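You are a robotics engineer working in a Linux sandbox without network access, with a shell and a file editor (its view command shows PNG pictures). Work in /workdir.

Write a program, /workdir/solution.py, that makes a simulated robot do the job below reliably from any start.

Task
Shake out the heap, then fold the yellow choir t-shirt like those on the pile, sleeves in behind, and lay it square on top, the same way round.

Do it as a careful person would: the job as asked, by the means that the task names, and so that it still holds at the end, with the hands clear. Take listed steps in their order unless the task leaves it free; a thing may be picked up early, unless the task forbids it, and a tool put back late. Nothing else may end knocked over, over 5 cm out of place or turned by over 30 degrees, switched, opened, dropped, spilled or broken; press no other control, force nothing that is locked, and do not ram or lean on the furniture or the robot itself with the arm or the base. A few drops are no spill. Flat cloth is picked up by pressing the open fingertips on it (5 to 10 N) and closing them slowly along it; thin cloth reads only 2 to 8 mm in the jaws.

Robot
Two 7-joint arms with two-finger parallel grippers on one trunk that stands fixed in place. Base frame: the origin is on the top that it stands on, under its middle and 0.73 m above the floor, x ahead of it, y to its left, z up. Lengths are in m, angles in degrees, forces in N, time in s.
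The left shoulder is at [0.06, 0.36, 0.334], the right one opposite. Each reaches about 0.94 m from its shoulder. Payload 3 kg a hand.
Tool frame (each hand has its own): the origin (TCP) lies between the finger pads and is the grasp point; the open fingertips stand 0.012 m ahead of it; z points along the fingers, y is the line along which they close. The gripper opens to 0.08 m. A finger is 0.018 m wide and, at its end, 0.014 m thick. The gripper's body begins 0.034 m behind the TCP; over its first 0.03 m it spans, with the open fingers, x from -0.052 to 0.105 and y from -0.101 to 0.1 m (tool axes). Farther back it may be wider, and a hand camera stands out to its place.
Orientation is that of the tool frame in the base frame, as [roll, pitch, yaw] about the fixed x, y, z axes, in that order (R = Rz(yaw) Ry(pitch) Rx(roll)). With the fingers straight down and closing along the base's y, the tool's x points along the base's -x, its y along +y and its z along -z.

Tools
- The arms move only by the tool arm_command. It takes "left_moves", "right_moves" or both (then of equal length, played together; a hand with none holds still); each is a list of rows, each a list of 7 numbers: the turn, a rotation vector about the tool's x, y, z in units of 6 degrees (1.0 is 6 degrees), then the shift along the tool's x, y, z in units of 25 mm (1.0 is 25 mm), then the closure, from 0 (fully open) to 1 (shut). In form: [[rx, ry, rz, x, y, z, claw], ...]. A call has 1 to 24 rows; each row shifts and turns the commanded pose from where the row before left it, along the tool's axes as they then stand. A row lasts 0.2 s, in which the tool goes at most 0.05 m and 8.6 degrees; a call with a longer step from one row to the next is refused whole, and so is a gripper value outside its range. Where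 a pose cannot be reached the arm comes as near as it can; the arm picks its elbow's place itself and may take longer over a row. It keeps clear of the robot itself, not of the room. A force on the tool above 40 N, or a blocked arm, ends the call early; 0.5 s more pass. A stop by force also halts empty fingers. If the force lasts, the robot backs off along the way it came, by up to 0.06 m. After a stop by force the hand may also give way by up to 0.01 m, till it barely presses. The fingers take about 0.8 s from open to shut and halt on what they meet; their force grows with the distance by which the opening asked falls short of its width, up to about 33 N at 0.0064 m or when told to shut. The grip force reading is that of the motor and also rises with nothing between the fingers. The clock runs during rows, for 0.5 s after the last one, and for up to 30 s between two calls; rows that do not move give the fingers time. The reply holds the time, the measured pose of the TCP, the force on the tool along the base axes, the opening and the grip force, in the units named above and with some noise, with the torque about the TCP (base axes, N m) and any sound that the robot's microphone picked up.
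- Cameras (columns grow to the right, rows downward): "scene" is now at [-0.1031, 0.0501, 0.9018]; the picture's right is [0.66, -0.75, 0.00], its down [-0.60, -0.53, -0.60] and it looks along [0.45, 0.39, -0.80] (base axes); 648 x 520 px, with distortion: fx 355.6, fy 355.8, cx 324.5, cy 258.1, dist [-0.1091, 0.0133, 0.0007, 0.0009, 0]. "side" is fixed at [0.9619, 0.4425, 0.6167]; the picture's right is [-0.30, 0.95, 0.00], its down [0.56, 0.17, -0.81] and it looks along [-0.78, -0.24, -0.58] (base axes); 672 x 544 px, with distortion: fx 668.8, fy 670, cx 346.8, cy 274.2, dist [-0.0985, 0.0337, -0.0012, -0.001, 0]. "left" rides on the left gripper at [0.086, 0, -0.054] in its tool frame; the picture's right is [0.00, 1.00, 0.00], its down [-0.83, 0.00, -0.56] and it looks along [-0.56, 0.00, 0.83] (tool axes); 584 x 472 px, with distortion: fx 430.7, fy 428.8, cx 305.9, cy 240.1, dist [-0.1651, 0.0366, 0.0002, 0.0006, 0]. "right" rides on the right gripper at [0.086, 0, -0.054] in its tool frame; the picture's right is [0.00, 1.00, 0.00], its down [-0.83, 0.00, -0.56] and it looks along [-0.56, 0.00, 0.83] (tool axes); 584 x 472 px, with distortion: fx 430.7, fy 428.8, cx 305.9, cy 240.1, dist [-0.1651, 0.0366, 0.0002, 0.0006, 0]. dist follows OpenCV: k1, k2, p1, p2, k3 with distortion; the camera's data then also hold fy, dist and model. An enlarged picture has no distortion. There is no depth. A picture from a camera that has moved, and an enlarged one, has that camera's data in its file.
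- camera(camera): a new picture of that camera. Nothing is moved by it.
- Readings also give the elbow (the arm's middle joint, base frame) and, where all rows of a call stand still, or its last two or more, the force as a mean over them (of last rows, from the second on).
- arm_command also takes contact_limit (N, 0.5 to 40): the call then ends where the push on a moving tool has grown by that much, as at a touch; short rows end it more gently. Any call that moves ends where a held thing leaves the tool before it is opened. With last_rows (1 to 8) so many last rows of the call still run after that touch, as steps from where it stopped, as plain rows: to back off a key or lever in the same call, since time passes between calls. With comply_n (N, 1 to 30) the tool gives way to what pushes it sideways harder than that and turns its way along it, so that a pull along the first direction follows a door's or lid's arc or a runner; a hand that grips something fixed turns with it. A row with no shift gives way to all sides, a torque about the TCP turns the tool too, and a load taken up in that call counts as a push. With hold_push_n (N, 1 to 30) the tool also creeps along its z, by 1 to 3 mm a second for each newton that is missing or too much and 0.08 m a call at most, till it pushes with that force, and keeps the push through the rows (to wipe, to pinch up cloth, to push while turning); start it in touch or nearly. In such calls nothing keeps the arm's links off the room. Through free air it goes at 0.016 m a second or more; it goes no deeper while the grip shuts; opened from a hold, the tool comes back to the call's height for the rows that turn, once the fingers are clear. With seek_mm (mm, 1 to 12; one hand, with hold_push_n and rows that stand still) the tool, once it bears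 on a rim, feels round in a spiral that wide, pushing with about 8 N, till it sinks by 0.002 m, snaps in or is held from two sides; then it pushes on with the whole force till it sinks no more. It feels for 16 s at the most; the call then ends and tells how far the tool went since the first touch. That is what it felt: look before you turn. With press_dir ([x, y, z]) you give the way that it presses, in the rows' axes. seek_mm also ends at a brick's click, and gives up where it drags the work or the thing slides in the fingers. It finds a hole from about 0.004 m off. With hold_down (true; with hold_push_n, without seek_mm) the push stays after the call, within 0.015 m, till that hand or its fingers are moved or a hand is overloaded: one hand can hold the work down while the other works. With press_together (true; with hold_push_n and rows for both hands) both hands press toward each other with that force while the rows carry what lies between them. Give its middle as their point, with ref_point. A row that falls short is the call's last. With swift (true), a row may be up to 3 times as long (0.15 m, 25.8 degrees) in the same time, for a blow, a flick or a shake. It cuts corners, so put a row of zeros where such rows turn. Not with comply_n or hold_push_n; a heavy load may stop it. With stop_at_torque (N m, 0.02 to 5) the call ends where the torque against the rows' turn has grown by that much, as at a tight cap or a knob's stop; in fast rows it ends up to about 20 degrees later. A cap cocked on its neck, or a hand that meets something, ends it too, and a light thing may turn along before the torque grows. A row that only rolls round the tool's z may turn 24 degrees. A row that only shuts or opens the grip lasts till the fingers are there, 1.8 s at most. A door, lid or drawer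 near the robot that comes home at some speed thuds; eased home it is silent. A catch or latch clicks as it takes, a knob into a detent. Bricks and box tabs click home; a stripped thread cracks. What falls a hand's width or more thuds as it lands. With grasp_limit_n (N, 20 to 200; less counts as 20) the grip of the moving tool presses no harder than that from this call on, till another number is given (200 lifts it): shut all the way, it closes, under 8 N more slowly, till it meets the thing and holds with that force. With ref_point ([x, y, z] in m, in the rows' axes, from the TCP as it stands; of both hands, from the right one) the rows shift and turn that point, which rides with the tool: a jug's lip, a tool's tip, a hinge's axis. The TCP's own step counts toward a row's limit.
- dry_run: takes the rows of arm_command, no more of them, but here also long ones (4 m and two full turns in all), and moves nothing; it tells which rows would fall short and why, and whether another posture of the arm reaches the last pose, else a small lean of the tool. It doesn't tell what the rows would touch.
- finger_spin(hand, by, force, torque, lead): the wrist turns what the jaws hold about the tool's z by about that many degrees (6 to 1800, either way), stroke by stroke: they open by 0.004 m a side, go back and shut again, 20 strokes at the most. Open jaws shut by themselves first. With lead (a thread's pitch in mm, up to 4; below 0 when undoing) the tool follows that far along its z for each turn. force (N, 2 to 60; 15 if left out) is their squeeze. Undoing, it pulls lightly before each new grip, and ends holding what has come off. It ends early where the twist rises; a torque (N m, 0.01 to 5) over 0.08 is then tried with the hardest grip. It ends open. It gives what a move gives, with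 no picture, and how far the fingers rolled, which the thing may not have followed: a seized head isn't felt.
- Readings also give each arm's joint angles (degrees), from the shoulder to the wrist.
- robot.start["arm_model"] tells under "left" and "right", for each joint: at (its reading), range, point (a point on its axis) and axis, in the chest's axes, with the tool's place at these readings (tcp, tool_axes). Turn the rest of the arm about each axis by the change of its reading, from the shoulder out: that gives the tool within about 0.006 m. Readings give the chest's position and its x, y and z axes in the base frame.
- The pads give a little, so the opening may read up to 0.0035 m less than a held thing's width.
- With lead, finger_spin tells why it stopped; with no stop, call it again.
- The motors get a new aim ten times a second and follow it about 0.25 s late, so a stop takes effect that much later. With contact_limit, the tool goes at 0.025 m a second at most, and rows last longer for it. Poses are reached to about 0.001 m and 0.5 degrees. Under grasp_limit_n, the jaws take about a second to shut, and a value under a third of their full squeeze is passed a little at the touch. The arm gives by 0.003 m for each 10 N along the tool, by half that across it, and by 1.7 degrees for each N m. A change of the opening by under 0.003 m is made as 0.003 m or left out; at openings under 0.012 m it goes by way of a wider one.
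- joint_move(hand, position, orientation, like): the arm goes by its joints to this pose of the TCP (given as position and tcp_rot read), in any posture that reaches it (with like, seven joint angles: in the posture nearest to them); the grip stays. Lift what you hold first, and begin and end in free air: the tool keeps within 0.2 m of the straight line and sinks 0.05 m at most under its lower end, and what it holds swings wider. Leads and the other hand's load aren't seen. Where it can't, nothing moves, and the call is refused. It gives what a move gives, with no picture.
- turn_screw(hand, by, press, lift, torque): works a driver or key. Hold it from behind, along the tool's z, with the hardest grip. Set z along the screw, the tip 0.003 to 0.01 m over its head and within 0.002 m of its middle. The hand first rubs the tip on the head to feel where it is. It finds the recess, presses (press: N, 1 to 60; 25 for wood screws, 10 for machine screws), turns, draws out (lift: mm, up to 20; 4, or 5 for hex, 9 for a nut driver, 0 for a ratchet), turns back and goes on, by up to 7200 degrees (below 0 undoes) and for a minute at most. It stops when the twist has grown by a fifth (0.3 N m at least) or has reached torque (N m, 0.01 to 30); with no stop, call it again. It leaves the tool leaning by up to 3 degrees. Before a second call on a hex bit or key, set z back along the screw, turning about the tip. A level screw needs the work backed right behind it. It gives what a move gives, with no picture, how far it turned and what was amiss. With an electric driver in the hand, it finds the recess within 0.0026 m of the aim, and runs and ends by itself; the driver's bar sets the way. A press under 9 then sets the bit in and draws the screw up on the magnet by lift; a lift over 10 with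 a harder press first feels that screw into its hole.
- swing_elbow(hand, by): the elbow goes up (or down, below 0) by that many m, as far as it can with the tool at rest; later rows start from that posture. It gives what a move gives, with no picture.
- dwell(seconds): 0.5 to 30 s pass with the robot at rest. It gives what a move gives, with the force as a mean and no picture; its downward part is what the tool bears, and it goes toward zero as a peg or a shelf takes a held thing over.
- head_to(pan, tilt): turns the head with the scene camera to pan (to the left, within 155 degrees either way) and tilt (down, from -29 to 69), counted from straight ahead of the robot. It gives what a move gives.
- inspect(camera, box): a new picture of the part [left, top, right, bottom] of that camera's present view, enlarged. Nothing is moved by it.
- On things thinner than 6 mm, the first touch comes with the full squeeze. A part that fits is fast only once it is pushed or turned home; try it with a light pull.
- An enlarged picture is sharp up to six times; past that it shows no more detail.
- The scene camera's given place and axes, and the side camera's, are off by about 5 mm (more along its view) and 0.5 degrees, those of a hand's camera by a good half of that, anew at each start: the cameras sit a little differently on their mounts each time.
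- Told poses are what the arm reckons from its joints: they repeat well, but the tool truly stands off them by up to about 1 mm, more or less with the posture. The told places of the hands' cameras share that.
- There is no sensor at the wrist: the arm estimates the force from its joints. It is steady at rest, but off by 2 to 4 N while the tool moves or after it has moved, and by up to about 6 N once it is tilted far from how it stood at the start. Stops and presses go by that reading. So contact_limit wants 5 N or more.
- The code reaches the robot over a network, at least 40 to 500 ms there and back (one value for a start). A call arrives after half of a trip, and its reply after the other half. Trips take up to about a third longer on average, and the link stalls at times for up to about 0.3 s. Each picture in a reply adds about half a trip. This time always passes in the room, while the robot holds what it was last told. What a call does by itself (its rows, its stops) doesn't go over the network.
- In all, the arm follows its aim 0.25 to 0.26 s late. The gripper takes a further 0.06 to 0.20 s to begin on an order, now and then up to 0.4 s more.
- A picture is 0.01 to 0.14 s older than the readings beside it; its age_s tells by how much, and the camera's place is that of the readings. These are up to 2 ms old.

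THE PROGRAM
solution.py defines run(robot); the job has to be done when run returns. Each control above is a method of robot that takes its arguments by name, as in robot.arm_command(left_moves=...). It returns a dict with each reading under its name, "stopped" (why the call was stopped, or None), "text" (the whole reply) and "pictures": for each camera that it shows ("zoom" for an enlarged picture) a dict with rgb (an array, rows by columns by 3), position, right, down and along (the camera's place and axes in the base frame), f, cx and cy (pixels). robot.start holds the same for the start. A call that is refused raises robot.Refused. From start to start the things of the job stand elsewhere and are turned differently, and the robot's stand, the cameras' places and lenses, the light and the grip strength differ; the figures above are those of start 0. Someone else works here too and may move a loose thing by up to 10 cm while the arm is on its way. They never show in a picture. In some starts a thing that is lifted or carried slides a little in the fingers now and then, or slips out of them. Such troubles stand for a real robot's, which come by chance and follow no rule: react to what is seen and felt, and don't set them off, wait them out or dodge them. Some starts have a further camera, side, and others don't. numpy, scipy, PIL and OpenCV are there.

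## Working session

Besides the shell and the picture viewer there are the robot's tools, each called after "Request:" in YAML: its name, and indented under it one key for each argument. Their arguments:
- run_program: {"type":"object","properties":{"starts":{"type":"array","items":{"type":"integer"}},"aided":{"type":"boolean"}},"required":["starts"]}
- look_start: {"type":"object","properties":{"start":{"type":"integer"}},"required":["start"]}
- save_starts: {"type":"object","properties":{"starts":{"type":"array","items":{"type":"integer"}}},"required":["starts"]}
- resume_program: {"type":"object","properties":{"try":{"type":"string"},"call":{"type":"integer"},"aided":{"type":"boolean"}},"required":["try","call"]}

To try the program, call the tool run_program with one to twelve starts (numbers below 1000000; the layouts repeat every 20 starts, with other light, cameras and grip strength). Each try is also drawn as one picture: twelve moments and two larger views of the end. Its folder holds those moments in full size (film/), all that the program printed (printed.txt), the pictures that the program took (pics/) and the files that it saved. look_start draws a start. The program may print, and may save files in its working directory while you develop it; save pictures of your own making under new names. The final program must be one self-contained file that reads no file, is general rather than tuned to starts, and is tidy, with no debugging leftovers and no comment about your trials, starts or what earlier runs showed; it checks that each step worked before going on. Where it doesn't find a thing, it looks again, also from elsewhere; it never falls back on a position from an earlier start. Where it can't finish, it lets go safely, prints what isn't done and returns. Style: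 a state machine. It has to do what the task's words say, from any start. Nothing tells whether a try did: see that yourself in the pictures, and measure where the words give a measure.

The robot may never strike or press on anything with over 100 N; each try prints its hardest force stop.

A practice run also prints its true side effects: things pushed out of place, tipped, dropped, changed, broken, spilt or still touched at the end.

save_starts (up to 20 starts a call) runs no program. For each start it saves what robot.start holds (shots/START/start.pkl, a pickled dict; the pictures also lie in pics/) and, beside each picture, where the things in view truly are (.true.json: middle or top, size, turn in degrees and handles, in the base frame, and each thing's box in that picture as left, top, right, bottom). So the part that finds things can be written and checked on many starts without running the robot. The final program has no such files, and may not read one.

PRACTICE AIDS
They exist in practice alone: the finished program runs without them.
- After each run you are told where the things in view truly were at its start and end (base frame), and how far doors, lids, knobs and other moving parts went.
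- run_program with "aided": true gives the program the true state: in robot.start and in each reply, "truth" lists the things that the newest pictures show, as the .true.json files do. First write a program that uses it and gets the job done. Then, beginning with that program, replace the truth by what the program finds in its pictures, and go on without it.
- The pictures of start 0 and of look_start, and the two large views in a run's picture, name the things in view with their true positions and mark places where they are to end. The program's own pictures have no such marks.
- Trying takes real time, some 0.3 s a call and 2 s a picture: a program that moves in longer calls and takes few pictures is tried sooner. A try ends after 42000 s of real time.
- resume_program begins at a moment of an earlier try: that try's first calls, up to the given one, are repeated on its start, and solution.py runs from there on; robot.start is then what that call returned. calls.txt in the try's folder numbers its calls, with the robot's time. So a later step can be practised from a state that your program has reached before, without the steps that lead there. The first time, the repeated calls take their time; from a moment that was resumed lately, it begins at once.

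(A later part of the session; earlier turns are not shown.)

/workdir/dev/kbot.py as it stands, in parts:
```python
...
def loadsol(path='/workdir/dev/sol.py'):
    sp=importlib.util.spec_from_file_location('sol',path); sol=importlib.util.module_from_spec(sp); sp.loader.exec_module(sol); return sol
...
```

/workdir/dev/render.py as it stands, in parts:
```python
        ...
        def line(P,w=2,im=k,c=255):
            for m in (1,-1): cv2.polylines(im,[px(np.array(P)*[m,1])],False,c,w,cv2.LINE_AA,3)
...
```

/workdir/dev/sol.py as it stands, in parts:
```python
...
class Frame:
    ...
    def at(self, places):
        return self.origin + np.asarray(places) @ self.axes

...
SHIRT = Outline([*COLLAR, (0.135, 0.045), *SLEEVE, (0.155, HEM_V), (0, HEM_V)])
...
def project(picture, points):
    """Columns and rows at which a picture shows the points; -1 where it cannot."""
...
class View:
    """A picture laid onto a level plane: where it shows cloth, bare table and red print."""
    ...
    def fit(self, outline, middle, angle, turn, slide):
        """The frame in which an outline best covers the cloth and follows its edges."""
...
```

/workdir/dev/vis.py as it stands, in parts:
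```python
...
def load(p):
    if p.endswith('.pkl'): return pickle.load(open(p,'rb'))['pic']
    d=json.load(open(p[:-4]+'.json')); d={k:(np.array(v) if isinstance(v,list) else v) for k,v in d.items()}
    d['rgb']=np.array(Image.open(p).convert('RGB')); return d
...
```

Request:
run_program:
  starts: [0,1,3,5,8,10]
  aided: true

```text
start 0: the program ran to its end; ended at 228 s after 120 calls; force stops 0; side effects: none; picture: runs/013_start0/film.png
truly, at the start (base frame, m): yellow choir t-shirt middle [0.422, 0.481, 0.03], its own corners (two of the hem, then the upper outer ends) [[0.432, 0.512, 0.002], [0.444, 0.454, 0.002], [0.433, 0.37, 0.001], [0.373, 0.517, 0.001]], the middle of its top edge [0.415, 0.463, 0.052], 20% lying open; folded choir t-shirt middle [0.306, 0.203, 0.037], turned 95.0 degrees; folded choir t-shirt middle [0.303, 0.199, 0.016], turned 93.0 degrees; shirt board middle [0.307, 0.202, 0.003], turned 94.0 degrees
truly, at the end (base frame, m): yellow choir t-shirt middle [0.382, -0.152, 0.027], its own corners (two of the hem, then the upper outer ends) [[0.385, -0.168, 0.094], [0.438, -0.196, 0.003], [0.383, -0.124, 0.001], [0.372, -0.215, 0.001]], the middle of its top edge [0.306, -0.099, 0.016], 17% lying open; folded choir t-shirt middle [0.306, 0.203, 0.037], turned 95.0 degrees; folded choir t-shirt middle [0.303, 0.199, 0.016], turned 93.0 degrees; shirt board middle [0.307, 0.202, 0.003], turned 94.0 degrees
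truly, parts that move: brown master box left back ear turns from 90 (shut) to 0 (open) degrees: 0 at the start, 0 to 0 on the way, 0 at the end
Not done: the shirt does not lie folded on the pile.

start 1: the program ran to its end; ended at 227 s after 118 calls; force stops 0; side effects: none; picture: runs/013_start1/film.png
truly, at the start (base frame, m): yellow choir t-shirt middle [0.422, 0.481, 0.03], its own corners (two of the hem, then the upper outer ends) [[0.432, 0.512, 0.002], [0.444, 0.454, 0.002], [0.433, 0.37, 0.001], [0.373, 0.517, 0.001]], the middle of its top edge [0.415, 0.463, 0.052], 20% lying open; folded choir t-shirt middle [0.349, 0.22, 0.037], turned 98.0 degrees; folded choir t-shirt middle [0.346, 0.213, 0.016], turned 96.0 degrees; shirt board middle [0.349, 0.218, 0.003], turned 97.0 degrees
truly, at the end (base frame, m): yellow choir t-shirt middle [0.379, -0.127, 0.034], its own corners (two of the hem, then the upper outer ends) [[0.361, -0.164, 0.002], [0.266, -0.135, 0.002], [0.466, -0.123, 0.009], [0.397, -0.171, 0.069]], the middle of its top edge [0.407, -0.184, 0.034], 19% lying open; folded choir t-shirt middle [0.349, 0.22, 0.037], turned 98.0 degrees; folded choir t-shirt middle [0.346, 0.213, 0.016], turned 96.0 degrees; shirt board middle [0.349, 0.218, 0.003], turned 97.0 degrees
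Not done: the shirt does not lie folded on the pile.

start 3: the program ran to its end; ended at 228 s after 133 calls; force stops 0; side effects: none; picture: runs/013_start3/film.png
truly, at the start (base frame, m): yellow choir t-shirt middle [0.42, 0.464, 0.033], its own corners (two of the hem, then the upper outer ends) [[0.485, 0.467, 0.002], [0.429, 0.469, 0.001], [0.392, 0.562, 0.001], [0.477, 0.387, 0.006]], the middle of its top edge [0.338, 0.47, 0.002], 20% lying open; folded choir t-shirt middle [0.376, 0.177, 0.037], turned 94.0 degrees; folded choir t-shirt middle [0.372, 0.174, 0.016], turned 92.0 degrees; shirt board middle [0.376, 0.176, 0.003], turned 93.0 degrees
truly, at the end (base frame, m): yellow choir t-shirt middle [0.381, -0.175, 0.004], its own corners (two of the hem, then the upper outer ends) [[0.281, -0.428, 0.002], [0.554, -0.363, -0.004], [0.429, -0.024, 0.002], [0.151, -0.118, 0.001]], the middle of its top edge [0.358, 0.019, 0.002], 88% lying open; folded choir t-shirt middle [0.376, 0.177, 0.037], turned 94.0 degrees; folded choir t-shirt middle [0.372, 0.174, 0.016], turned 92.0 degrees; shirt board middle [0.376, 0.176, 0.003], turned 93.0 degrees
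Not done: the shirt does not lie folded on the pile.

start 5: the program ran to its end; ended at 227 s after 107 calls; force stops 0; side effects: none; picture: runs/013_start5/film.png
truly, at the start (base frame, m): yellow choir t-shirt middle [0.428, 0.459, 0.03], its own corners (two of the hem, then the upper outer ends) [[0.417, 0.428, 0.002], [0.406, 0.486, 0.002], [0.417, 0.571, 0.001], [0.477, 0.424, 0.001]], the middle of its top edge [0.434, 0.477, 0.051], 19% lying open; folded choir t-shirt middle [0.333, 0.164, 0.037], turned 68.0 degrees; folded choir t-shirt middle [0.333, 0.161, 0.016], turned 67.0 degrees
truly, at the end (base frame, m): yellow choir t-shirt middle [0.373, -0.213, 0.005], its own corners (two of the hem, then the upper outer ends) [[0.28, -0.439, 0.002], [0.54, -0.341, 0.004], [0.426, -0.093, 0.001], [0.138, -0.154, 0.003]], the middle of its top edge [0.348, -0.021, 0.002], 87% lying open; folded choir t-shirt middle [0.333, 0.164, 0.037], turned 68.0 degrees; folded choir t-shirt middle [0.333, 0.161, 0.016], turned 67.0 degrees; shirt board middle [0.333, 0.163, 0.003], turned 67.0 degrees
truly, parts that move: workbench lamp switch turns from -7 (shut) to 7 (open) degrees: 7 at the start, 7 to 7 on the way, 7 at the end
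Not done: the shirt does not lie folded on the pile.

start 8: the program ran to its end; ended at 233 s after 138 calls; force stops 0; side effects: none; picture: runs/013_start8/film.png
truly, at the start (base frame, m): yellow choir t-shirt middle [0.42, 0.464, 0.033], its own corners (two of the hem, then the upper outer ends) [[0.485, 0.467, 0.002], [0.429, 0.469, 0.001], [0.392, 0.562, 0.001], [0.477, 0.387, 0.006]], the middle of its top edge [0.338, 0.47, 0.002], 20% lying open; folded choir t-shirt middle [0.335, 0.221, 0.037], turned 98.0 degrees; folded choir t-shirt middle [0.332, 0.214, 0.016], turned 97.0 degrees; shirt board middle [0.336, 0.22, 0.003], turned 98.0 degrees
truly, at the end (base frame, m): yellow choir t-shirt middle [0.378, -0.165, 0.028], its own corners (two of the hem, then the upper outer ends) [[0.421, -0.121, 0.025], [0.354, -0.141, 0.091], [0.353, -0.127, 0.011], [0.403, -0.264, 0.001]], the middle of its top edge [0.385, -0.135, 0.002], 18% lying open; folded choir t-shirt middle [0.335, 0.221, 0.037], turned 98.0 degrees; folded choir t-shirt middle [0.332, 0.214, 0.016], turned 97.0 degrees; shirt board middle [0.336, 0.22, 0.003], turned 98.0 degrees
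Not done: the shirt does not lie folded on the pile.

start 10: the program ran to its end; ended at 222 s after 119 calls; force stops 0; side effects: none; picture: runs/013_start10/film.png
truly, at the start (base frame, m): yellow choir t-shirt middle [0.43, 0.476, 0.033], its own corners (two of the hem, then the upper outer ends) [[0.365, 0.473, 0.002], [0.42, 0.471, 0.001], [0.458, 0.378, 0.001], [0.373, 0.554, 0.006]], the middle of its top edge [0.512, 0.47, 0.002], 20% lying open; folded choir t-shirt middle [0.298, 0.225, 0.037], turned 93.0 degrees; folded choir t-shirt middle [0.294, 0.222, 0.016], turned 92.0 degrees; shirt board middle [0.298, 0.224, 0.003], turned 92.0 degrees
truly, at the end (base frame, m): yellow choir t-shirt middle [0.379, -0.178, 0.005], its own corners (two of the hem, then the upper outer ends) [[0.303, -0.297, 0.017], [0.582, -0.284, -0.006], [0.396, -0.047, 0.001], [0.132, -0.156, 0.008]], the middle of its top edge [0.327, 0.005, 0.002], 74% lying open; folded choir t-shirt middle [0.298, 0.225, 0.037], turned 93.0 degrees; folded choir t-shirt middle [0.294, 0.222, 0.016], turned 92.0 degrees; shirt board middle [0.298, 0.224, 0.003], turned 92.0 degrees
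Not done: the shirt does not lie folded on the pile.
```

```bash
cd /workdir; for d in runs/013_start*; do echo $d; grep -E "^==|TROUBLE|END" $d/log.txt | sed -E 's/== ([a-z_]+) after #([0-9]+) t=([0-9]+).*/\1@\3/' | tr '\n' ' '; echo; done; cd dev; python3 sheet.py ../runs/013_start0 ../runs/013_start1 ../runs/013_start3
```

```text
runs/013_start0
survey@0 take_heap@0 hang@16 hang@39 take_second_corner@49 spread@56 take_shoulder@68 lay@76 assess@88 take_side@93 lay@103 assess@114 take_side@118 lay@128 assess@138 take_hem@143 hang@152 take_second_corner@162 spread@168 take_shoulder@183 lay@190 assess@202 take_hem@209 END done False t 228.2 real 3426.955 
runs/013_start1
survey@0 take_heap@0 hang@15 hang@37 take_second_corner@47 spread@54 take_shoulder@68 take_hem@70 hang@77 take_second_corner@87 spread@94 take_shoulder@108 lay@116 assess@127 take_hem@132 hang@142 take_second_corner@152 spread@159 take_shoulder@174 take_hem@175 hang@184 take_second_corner@194 spread@201 END done False t 226.6 real 3650.3 
runs/013_start10
survey@0 take_heap@0 hang@15 hang@36 take_second_corner@46 spread@52 take_shoulder@66 take_hem@68 hang@78 take_second_corner@87 spread@94 take_shoulder@107 lay@113 assess@124 take_side@130 lay@141 assess@152 take_hem@157 hang@164 take_second_corner@174 spread@182 take_shoulder@196 lay@203 END done False t 222.1 real 3798.782 
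runs/013_start3
survey@0 take_heap@0 hang@15 hang@37 take_second_corner@46 spread@53 take_shoulder@67 take_hem@68 hang@75 take_second_corner@84 spread@96 take_shoulder@109 take_hem@110 hang@116 take_second_corner@125 spread@131 take_shoulder@145 take_hem@146 hang@154 take_second_corner@163 spread@169 take_shoulder@183 lay@190 assess@199 take_side@205 lay@212 END done False t 228.2 real 3622.914 
runs/013_start5
survey@0 take_heap@0 hang@16 hang@40 take_second_corner@51 spread@59 take_shoulder@74 take_hem@76 hang@86 take_second_corner@98 spread@108 take_shoulder@123 take_hem@125 hang@136 take_second_corner@146 spread@154 take_shoulder@169 lay@178 assess@191 take_side@197 lay@209 END done False t 226.8 real 3241.702 
runs/013_start8
survey@0 take_heap@0 hang@13 hang@32 take_second_corner@41 spread@47 take_shoulder@61 take_hem@62 hang@71 take_second_corner@80 spread@86 take_shoulder@98 take_hem@99 hang@109 take_second_corner@118 spread@124 take_shoulder@138 take_hem@139 hang@146 take_second_corner@156 spread@163 take_shoulder@176 take_hem@177 hang@184 take_second_corner@192 spread@199 take_shoulder@213 take_hem@214 END done False t 232.7 real 3703.095 
```

View /workdir/dev/v.png

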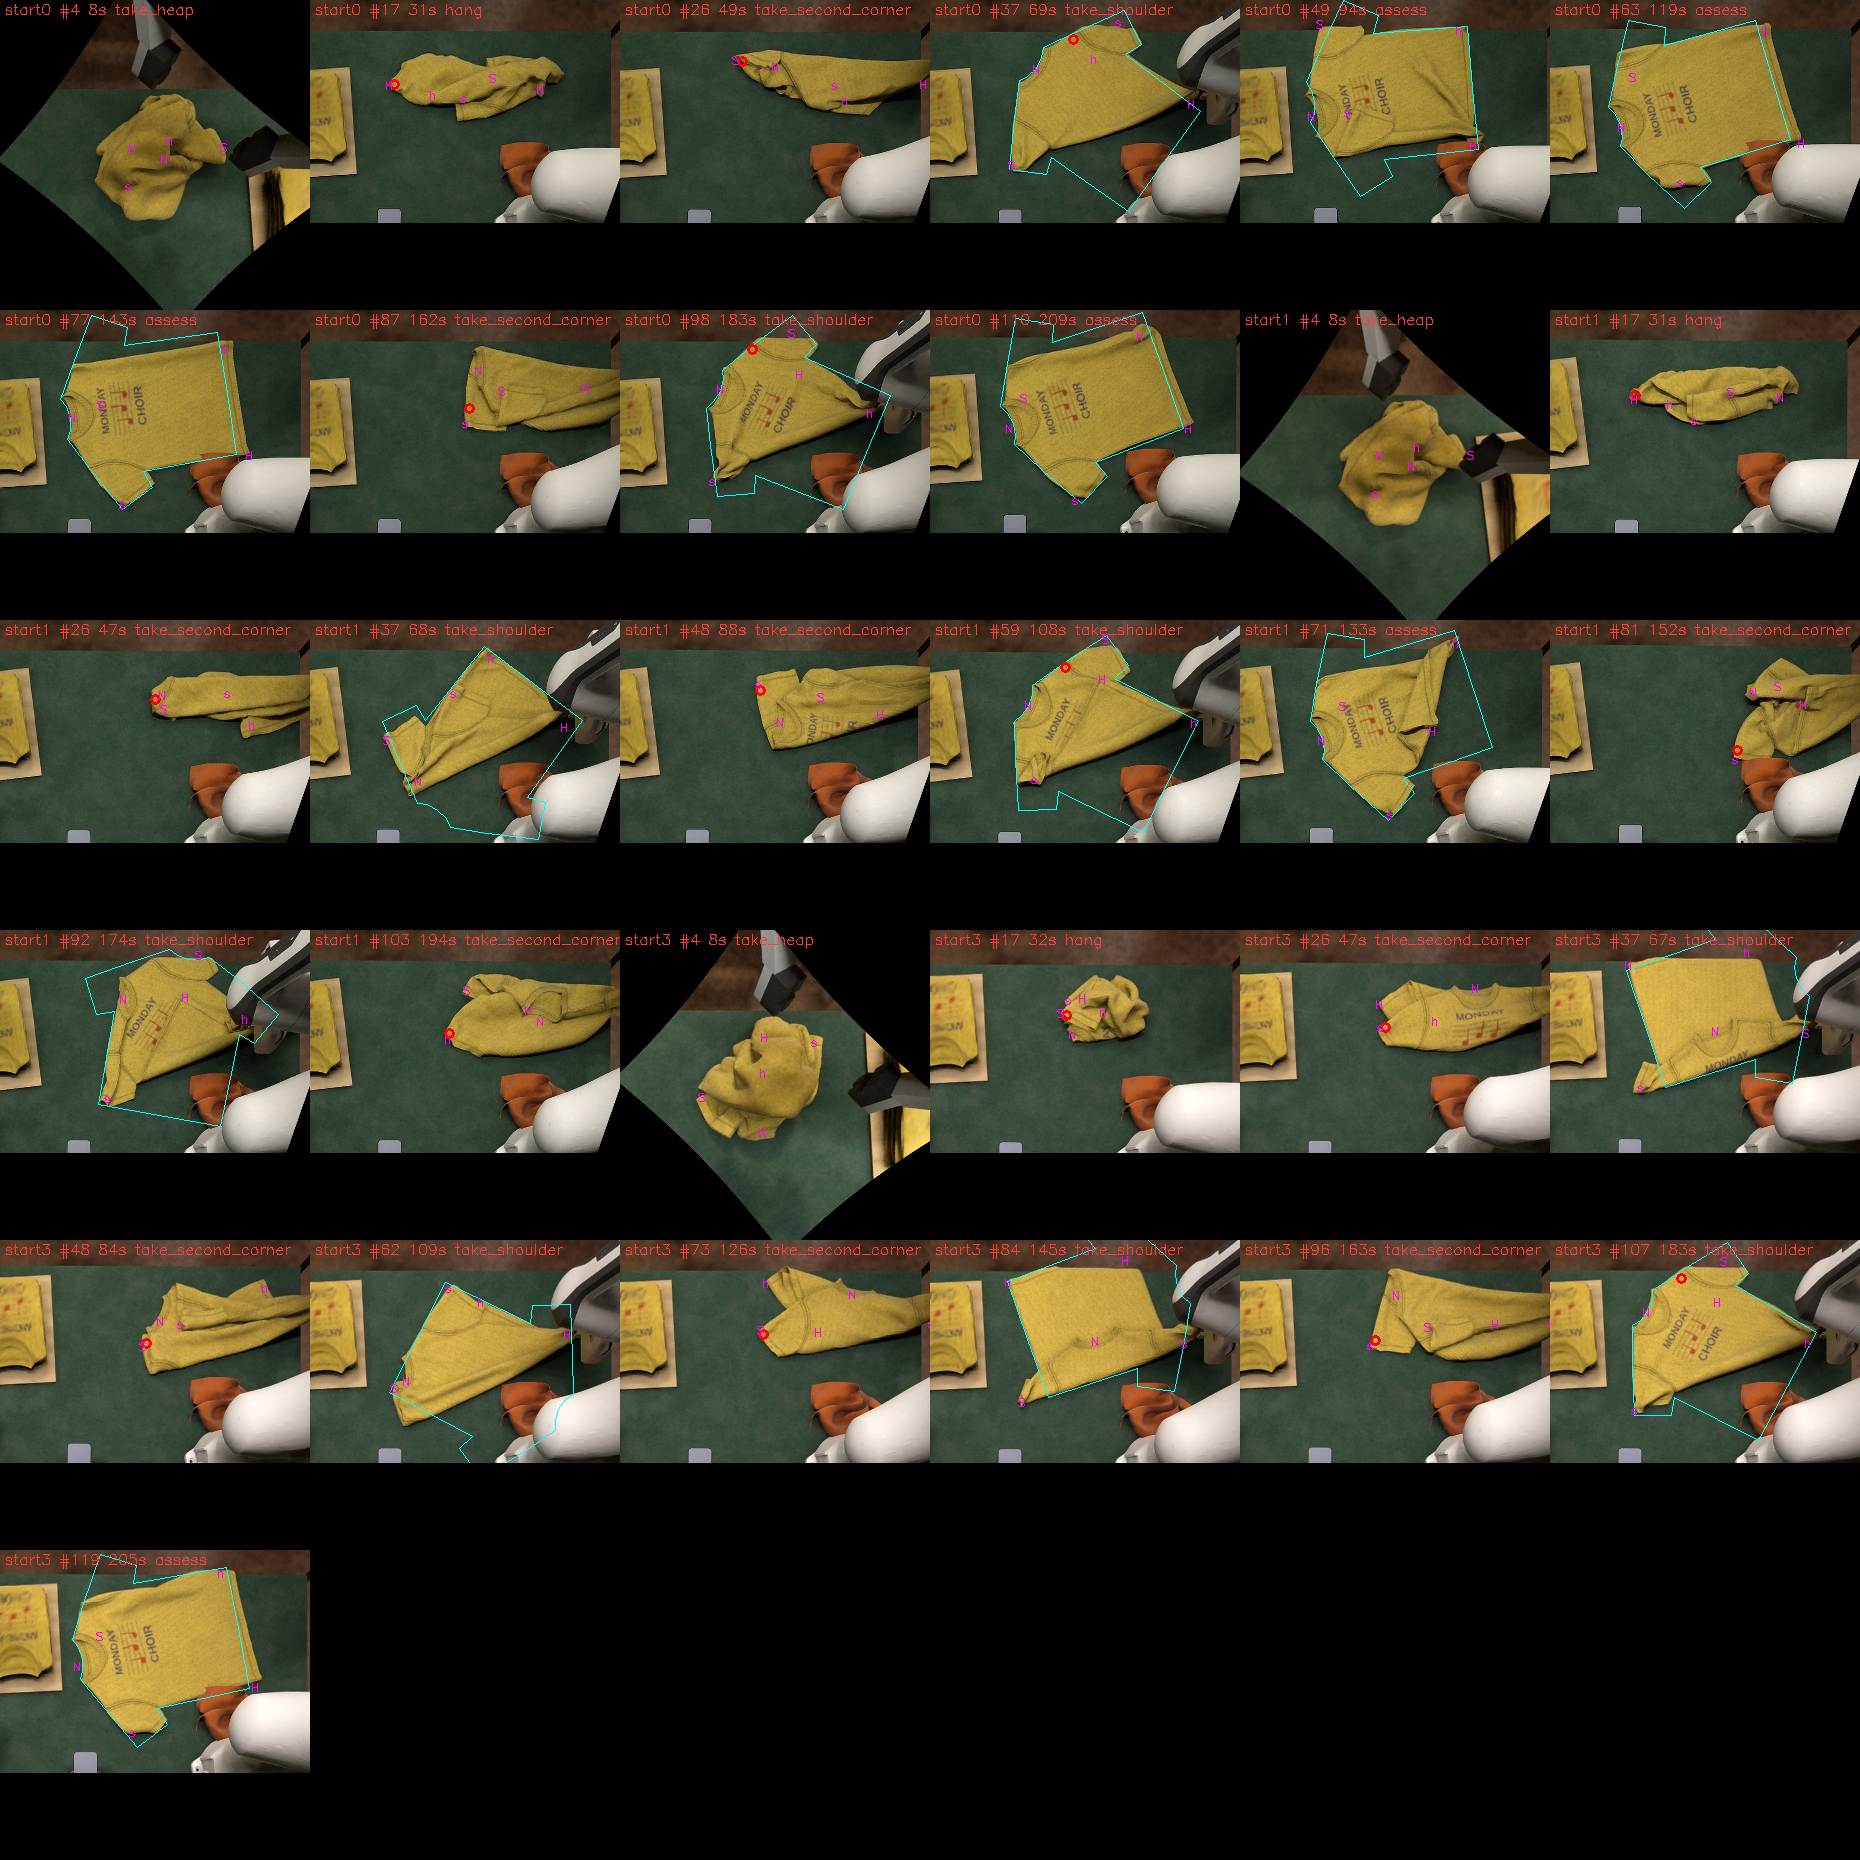

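```bash
cd /workdir/dev; python3 sheet.py ../runs/013_start5 ../runs/013_start8 ../runs/013_start10; grep -A9 "== assess" ../runs/013_start0/log.txt | grep -v "#" | cut -c1-260
```

```text
    look True area 0.118 edge 0.542 shift [0.002, -0.016] truth [[0.254, -0.385, 0.004], [0.543, -0.349, 0.01], [0.559, 0.001, -0.035], [0.339, -0.07, 0.012]] neck [0.329, 0.023, 0.002] open 0.8
    fit [0.363, 0.029] -85.0 match 0.448
    print_up True red 154 right at [0.006, 0.582]
    seen (0.04, 0.135, -0.01, 0.06) 0.636
    seen (0.0, 0.2, 0.3, 0.5) 1.0
--
    look True area 0.138 edge 0.546 shift [0.005, -0.001] truth [[0.261, -0.428, 0.01], [0.542, -0.339, 0.011], [0.427, -0.006, 0.001], [0.163, -0.128, 0.004]] neck [0.301, 0.025, 0.002] open 0.91
    fit [0.302, 0.039] -73.5 match 0.491
    print_up True red 233 right at [-0.054, 0.599]
    seen (-0.1, 0.1, -0.01, 0.06) 1.0
    seen (-0.1, 0.1, 0.4, 0.5) 0.0
    seen (0.04, 0.135, -0.01, 0.06) 1.0
--
    look True area 0.129 edge 0.54 shift [-0.001, 0.0] truth [[0.256, -0.424, 0.015], [0.521, -0.367, 0.002], [0.38, -0.052, 0.004], [0.131, -0.106, 0.009]] neck [0.35, 0.022, 0.002] open 0.85
    fit [0.346, 0.04] -81.0 match 0.415
    print_up True red 247 right at [-0.019, 0.594]
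    seen (-0.1, 0.1, -0.01, 0.06) 1.0
    seen (-0.1, 0.1, 0.4, 0.5) 0.0
    seen (0.04, 0.135, -0.01, 0.06) 1.0
--
    look True area 0.127 edge 0.55 shift [0.009, -0.014] truth [[0.324, -0.446, 0.012], [0.555, -0.325, -0.011], [0.398, -0.033, 0.003], [0.142, -0.164, 0.002]] neck [0.324, 0.005, 0.002] open 0.84
    fit [0.33, 0.006] -70.5 match 0.47
    print_up True red 240 right at [-0.099, 0.554]
    seen (0.04, 0.135, -0.01, 0.06) 1.0
    seen (0.0, 0.2, 0.3, 0.5) 0.036
```

View /workdir/dev/v.png

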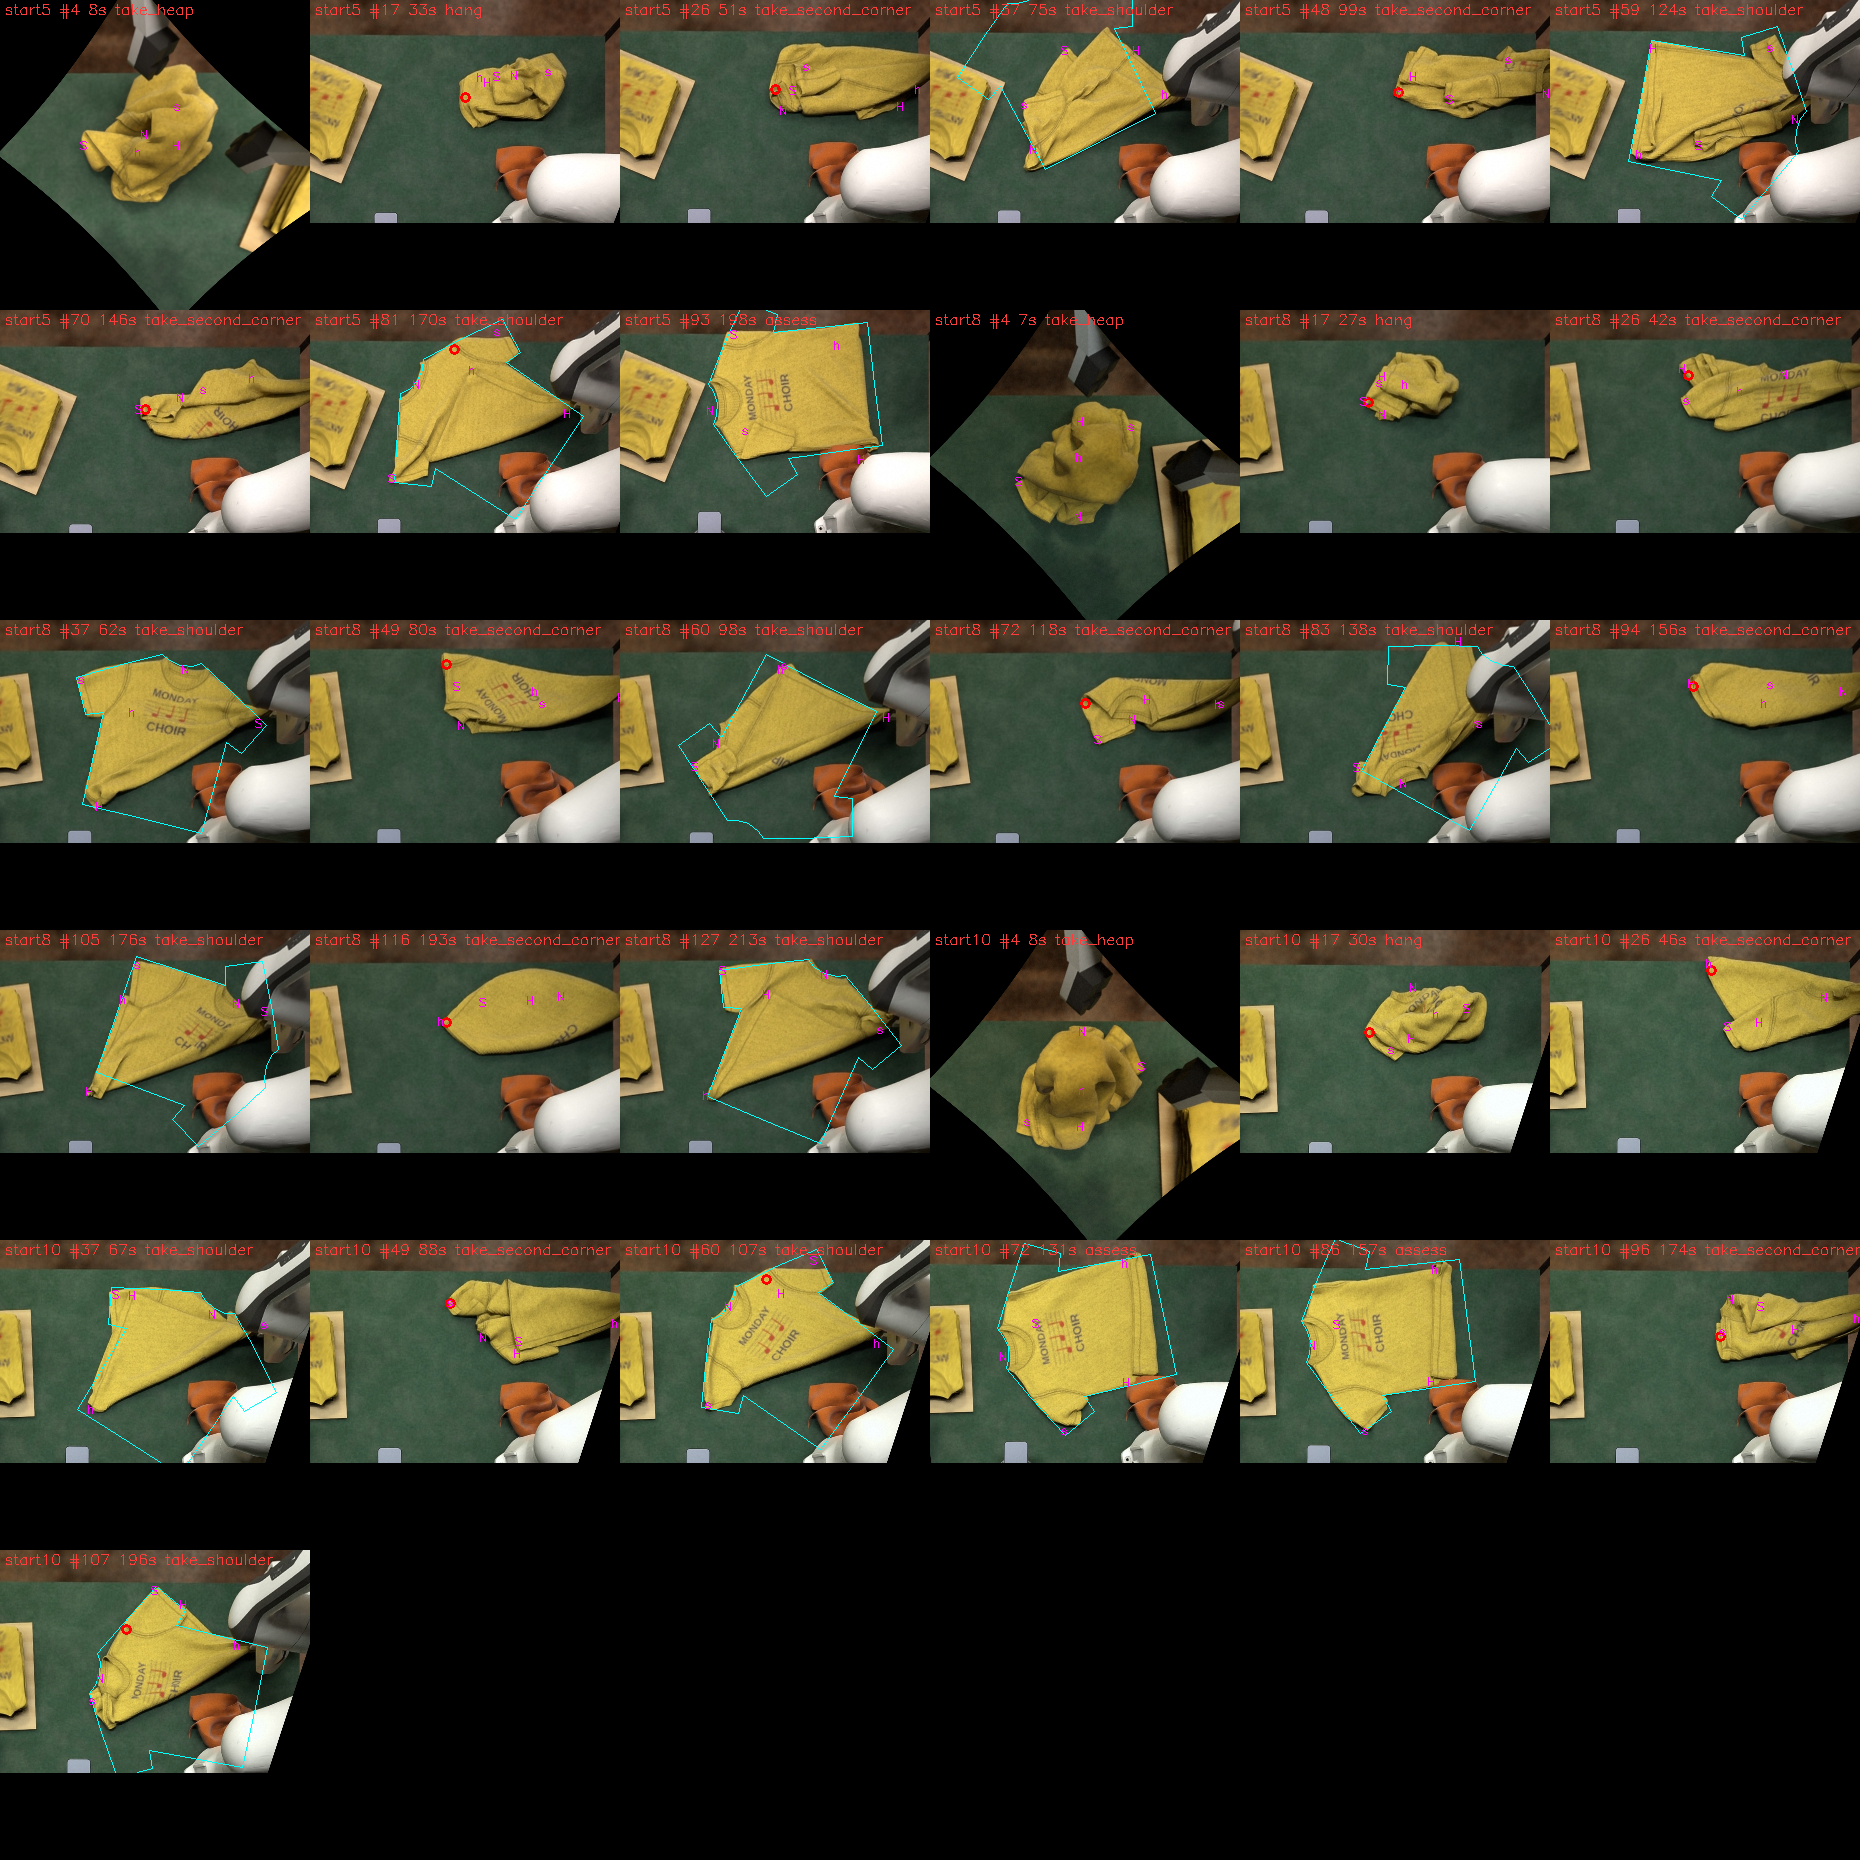

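```bash
cd /workdir/dev; cat sheet.py; cat > rec.py <<'E'
import sys,glob,pickle,cv2,numpy as np; sys.path.insert(0,'/workdir/dev')
from kbot import loadsol
sol=loadsol()
def recs(d):
    out=[]
    for f in sorted(glob.glob(f'{d}/v*.pkl')):
        r=pickle.load(open(f,'rb')); r['pic']['rgb']=cv2.imdecode(r['pic']['rgb'],1); r['n']=int(r['label'].split()[0][1:]); r['state']=r['label'].split()[2]; r['dir']=d; out.append(r)
    return out
def get(run,start,n): return [r for r in recs(f'/workdir/runs/{run:03d}_start{start}') if r['n']==n][0]
def view(r):
    v=sol.View(r['pic'],r['area'],r['height'],r['shift']); v.cloth,v.bare,v.red=r['masks']; return v
def ortho(r,frame,u=(-0.28,0.28),v=(-0.04,0.5),px=0.001,h=None):
    U,V=np.meshgrid(np.arange(*u,px),np.arange(*v,px)); P=frame.at(np.dstack([U,V]))-r['shift']
    img=cv2.remap(r['pic']['rgb'],*sol.project(r['pic'],np.dstack([P,np.full(U.shape,r['height'] if h is None else h)])),cv2.INTER_CUBIC)[...,::-1].copy()
    return img,lambda p:np.round((np.asarray(p)-[u[0],v[0]])/px).astype(np.int32)
E
python3 - <<'E'
from rec import *
T=[]
for s,n in ((0,63),(0,77),(0,110),(3,119),(0,49),(5,93)):
    r=get(13,s,n); v=view(r); f=v.fit(sol.SHIRT,v.points[v.cloth].mean(0),0,180,0.12); im,px=ortho(r,f)
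    for g in np.arange(-0.25,0.5,0.05): cv2.line(im,tuple(px((g,-1))),tuple(px((g,1))),(90,90,90)); cv2.line(im,tuple(px((-1,g))),tuple(px((1,g))),(90,90,90))
    cv2.polylines(im,[px(sol.SHIRT.ring)],1,(255,255,0)); T.append(im)
cv2.imwrite('v.png',np.vstack([np.hstack(T[:3]),np.hstack(T[3:])]))
E
```

```text
import sys,glob,pickle; sys.path.insert(0,'/workdir/dev')
import numpy as np, cv2
from vis import project,tile,save
def one(f,size=330,area=None):
    r=pickle.load(open(f,'rb')); pic=dict(r['pic']); pic['rgb']=cv2.imdecode(pic['rgb'],1); lo,hi=map(np.array,area or r['area'])
    res=max(hi-lo)/size if max(hi-lo)>0.2 else 0.2/size
    X,Y=np.meshgrid(np.arange(hi[0],lo[0],-res),np.arange(hi[1],lo[1],-res),indexing='ij'); uv=project(pic,np.stack([X-r['shift'][0],Y-r['shift'][1],X*0+r['height']],-1)).astype('f')
    im=np.ascontiguousarray(cv2.remap(pic['rgb'],uv[...,0],uv[...,1],cv2.INTER_LINEAR)); px=lambda P:np.round((hi-np.asarray(P)[...,:2])[...,::-1]/res).astype(np.int32)
    for ring in r['frames']: cv2.polylines(im,[px(ring)],True,(0,255,255),1)
    for p in r['marks']: cv2.circle(im,tuple(px(p).tolist()),4,(255,0,0),2)
    t=r['truth']
    if t and max(hi-lo)>0.2:
        for k,p in enumerate(t['own_corners']+[t['neck']]): cv2.putText(im,'HhSsN'[k],tuple((px(p)+[-4,4]).tolist()),0,0.4,(255,0,255),1)
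    return im,r['label'],max(hi-lo)
def sheet(dirs,size=310,cols=6,small=False,first=0,last=999,extra=()):
    ims=[];L=[]
    for d in dirs:
        for f in sorted(glob.glob(d+'/v[0-9]*.pkl'))[first:last]:
            im,l,w=one(f,size)
            if 'survey' in l or (w<0.2 and not small): continue
            ims.append(im); L.append(d.split('_')[-1].split('/')[-1][-7:]+' '+l)
        for f in sorted(glob.glob(d+'/x*.png')): ims.append(cv2.imread(f)[:size,:size,::-1]); L.append(f.split('/')[-1][1:-4])
    save(tile(ims,cols,L))
if __name__=='__main__':
    a=[x for x in sys.argv[1:] if '=' not in x]; k={x.split('=')[0]:eval(x.split('=')[1]) for x in sys.argv[1:] if '=' in x}; sheet(a,**k)
```

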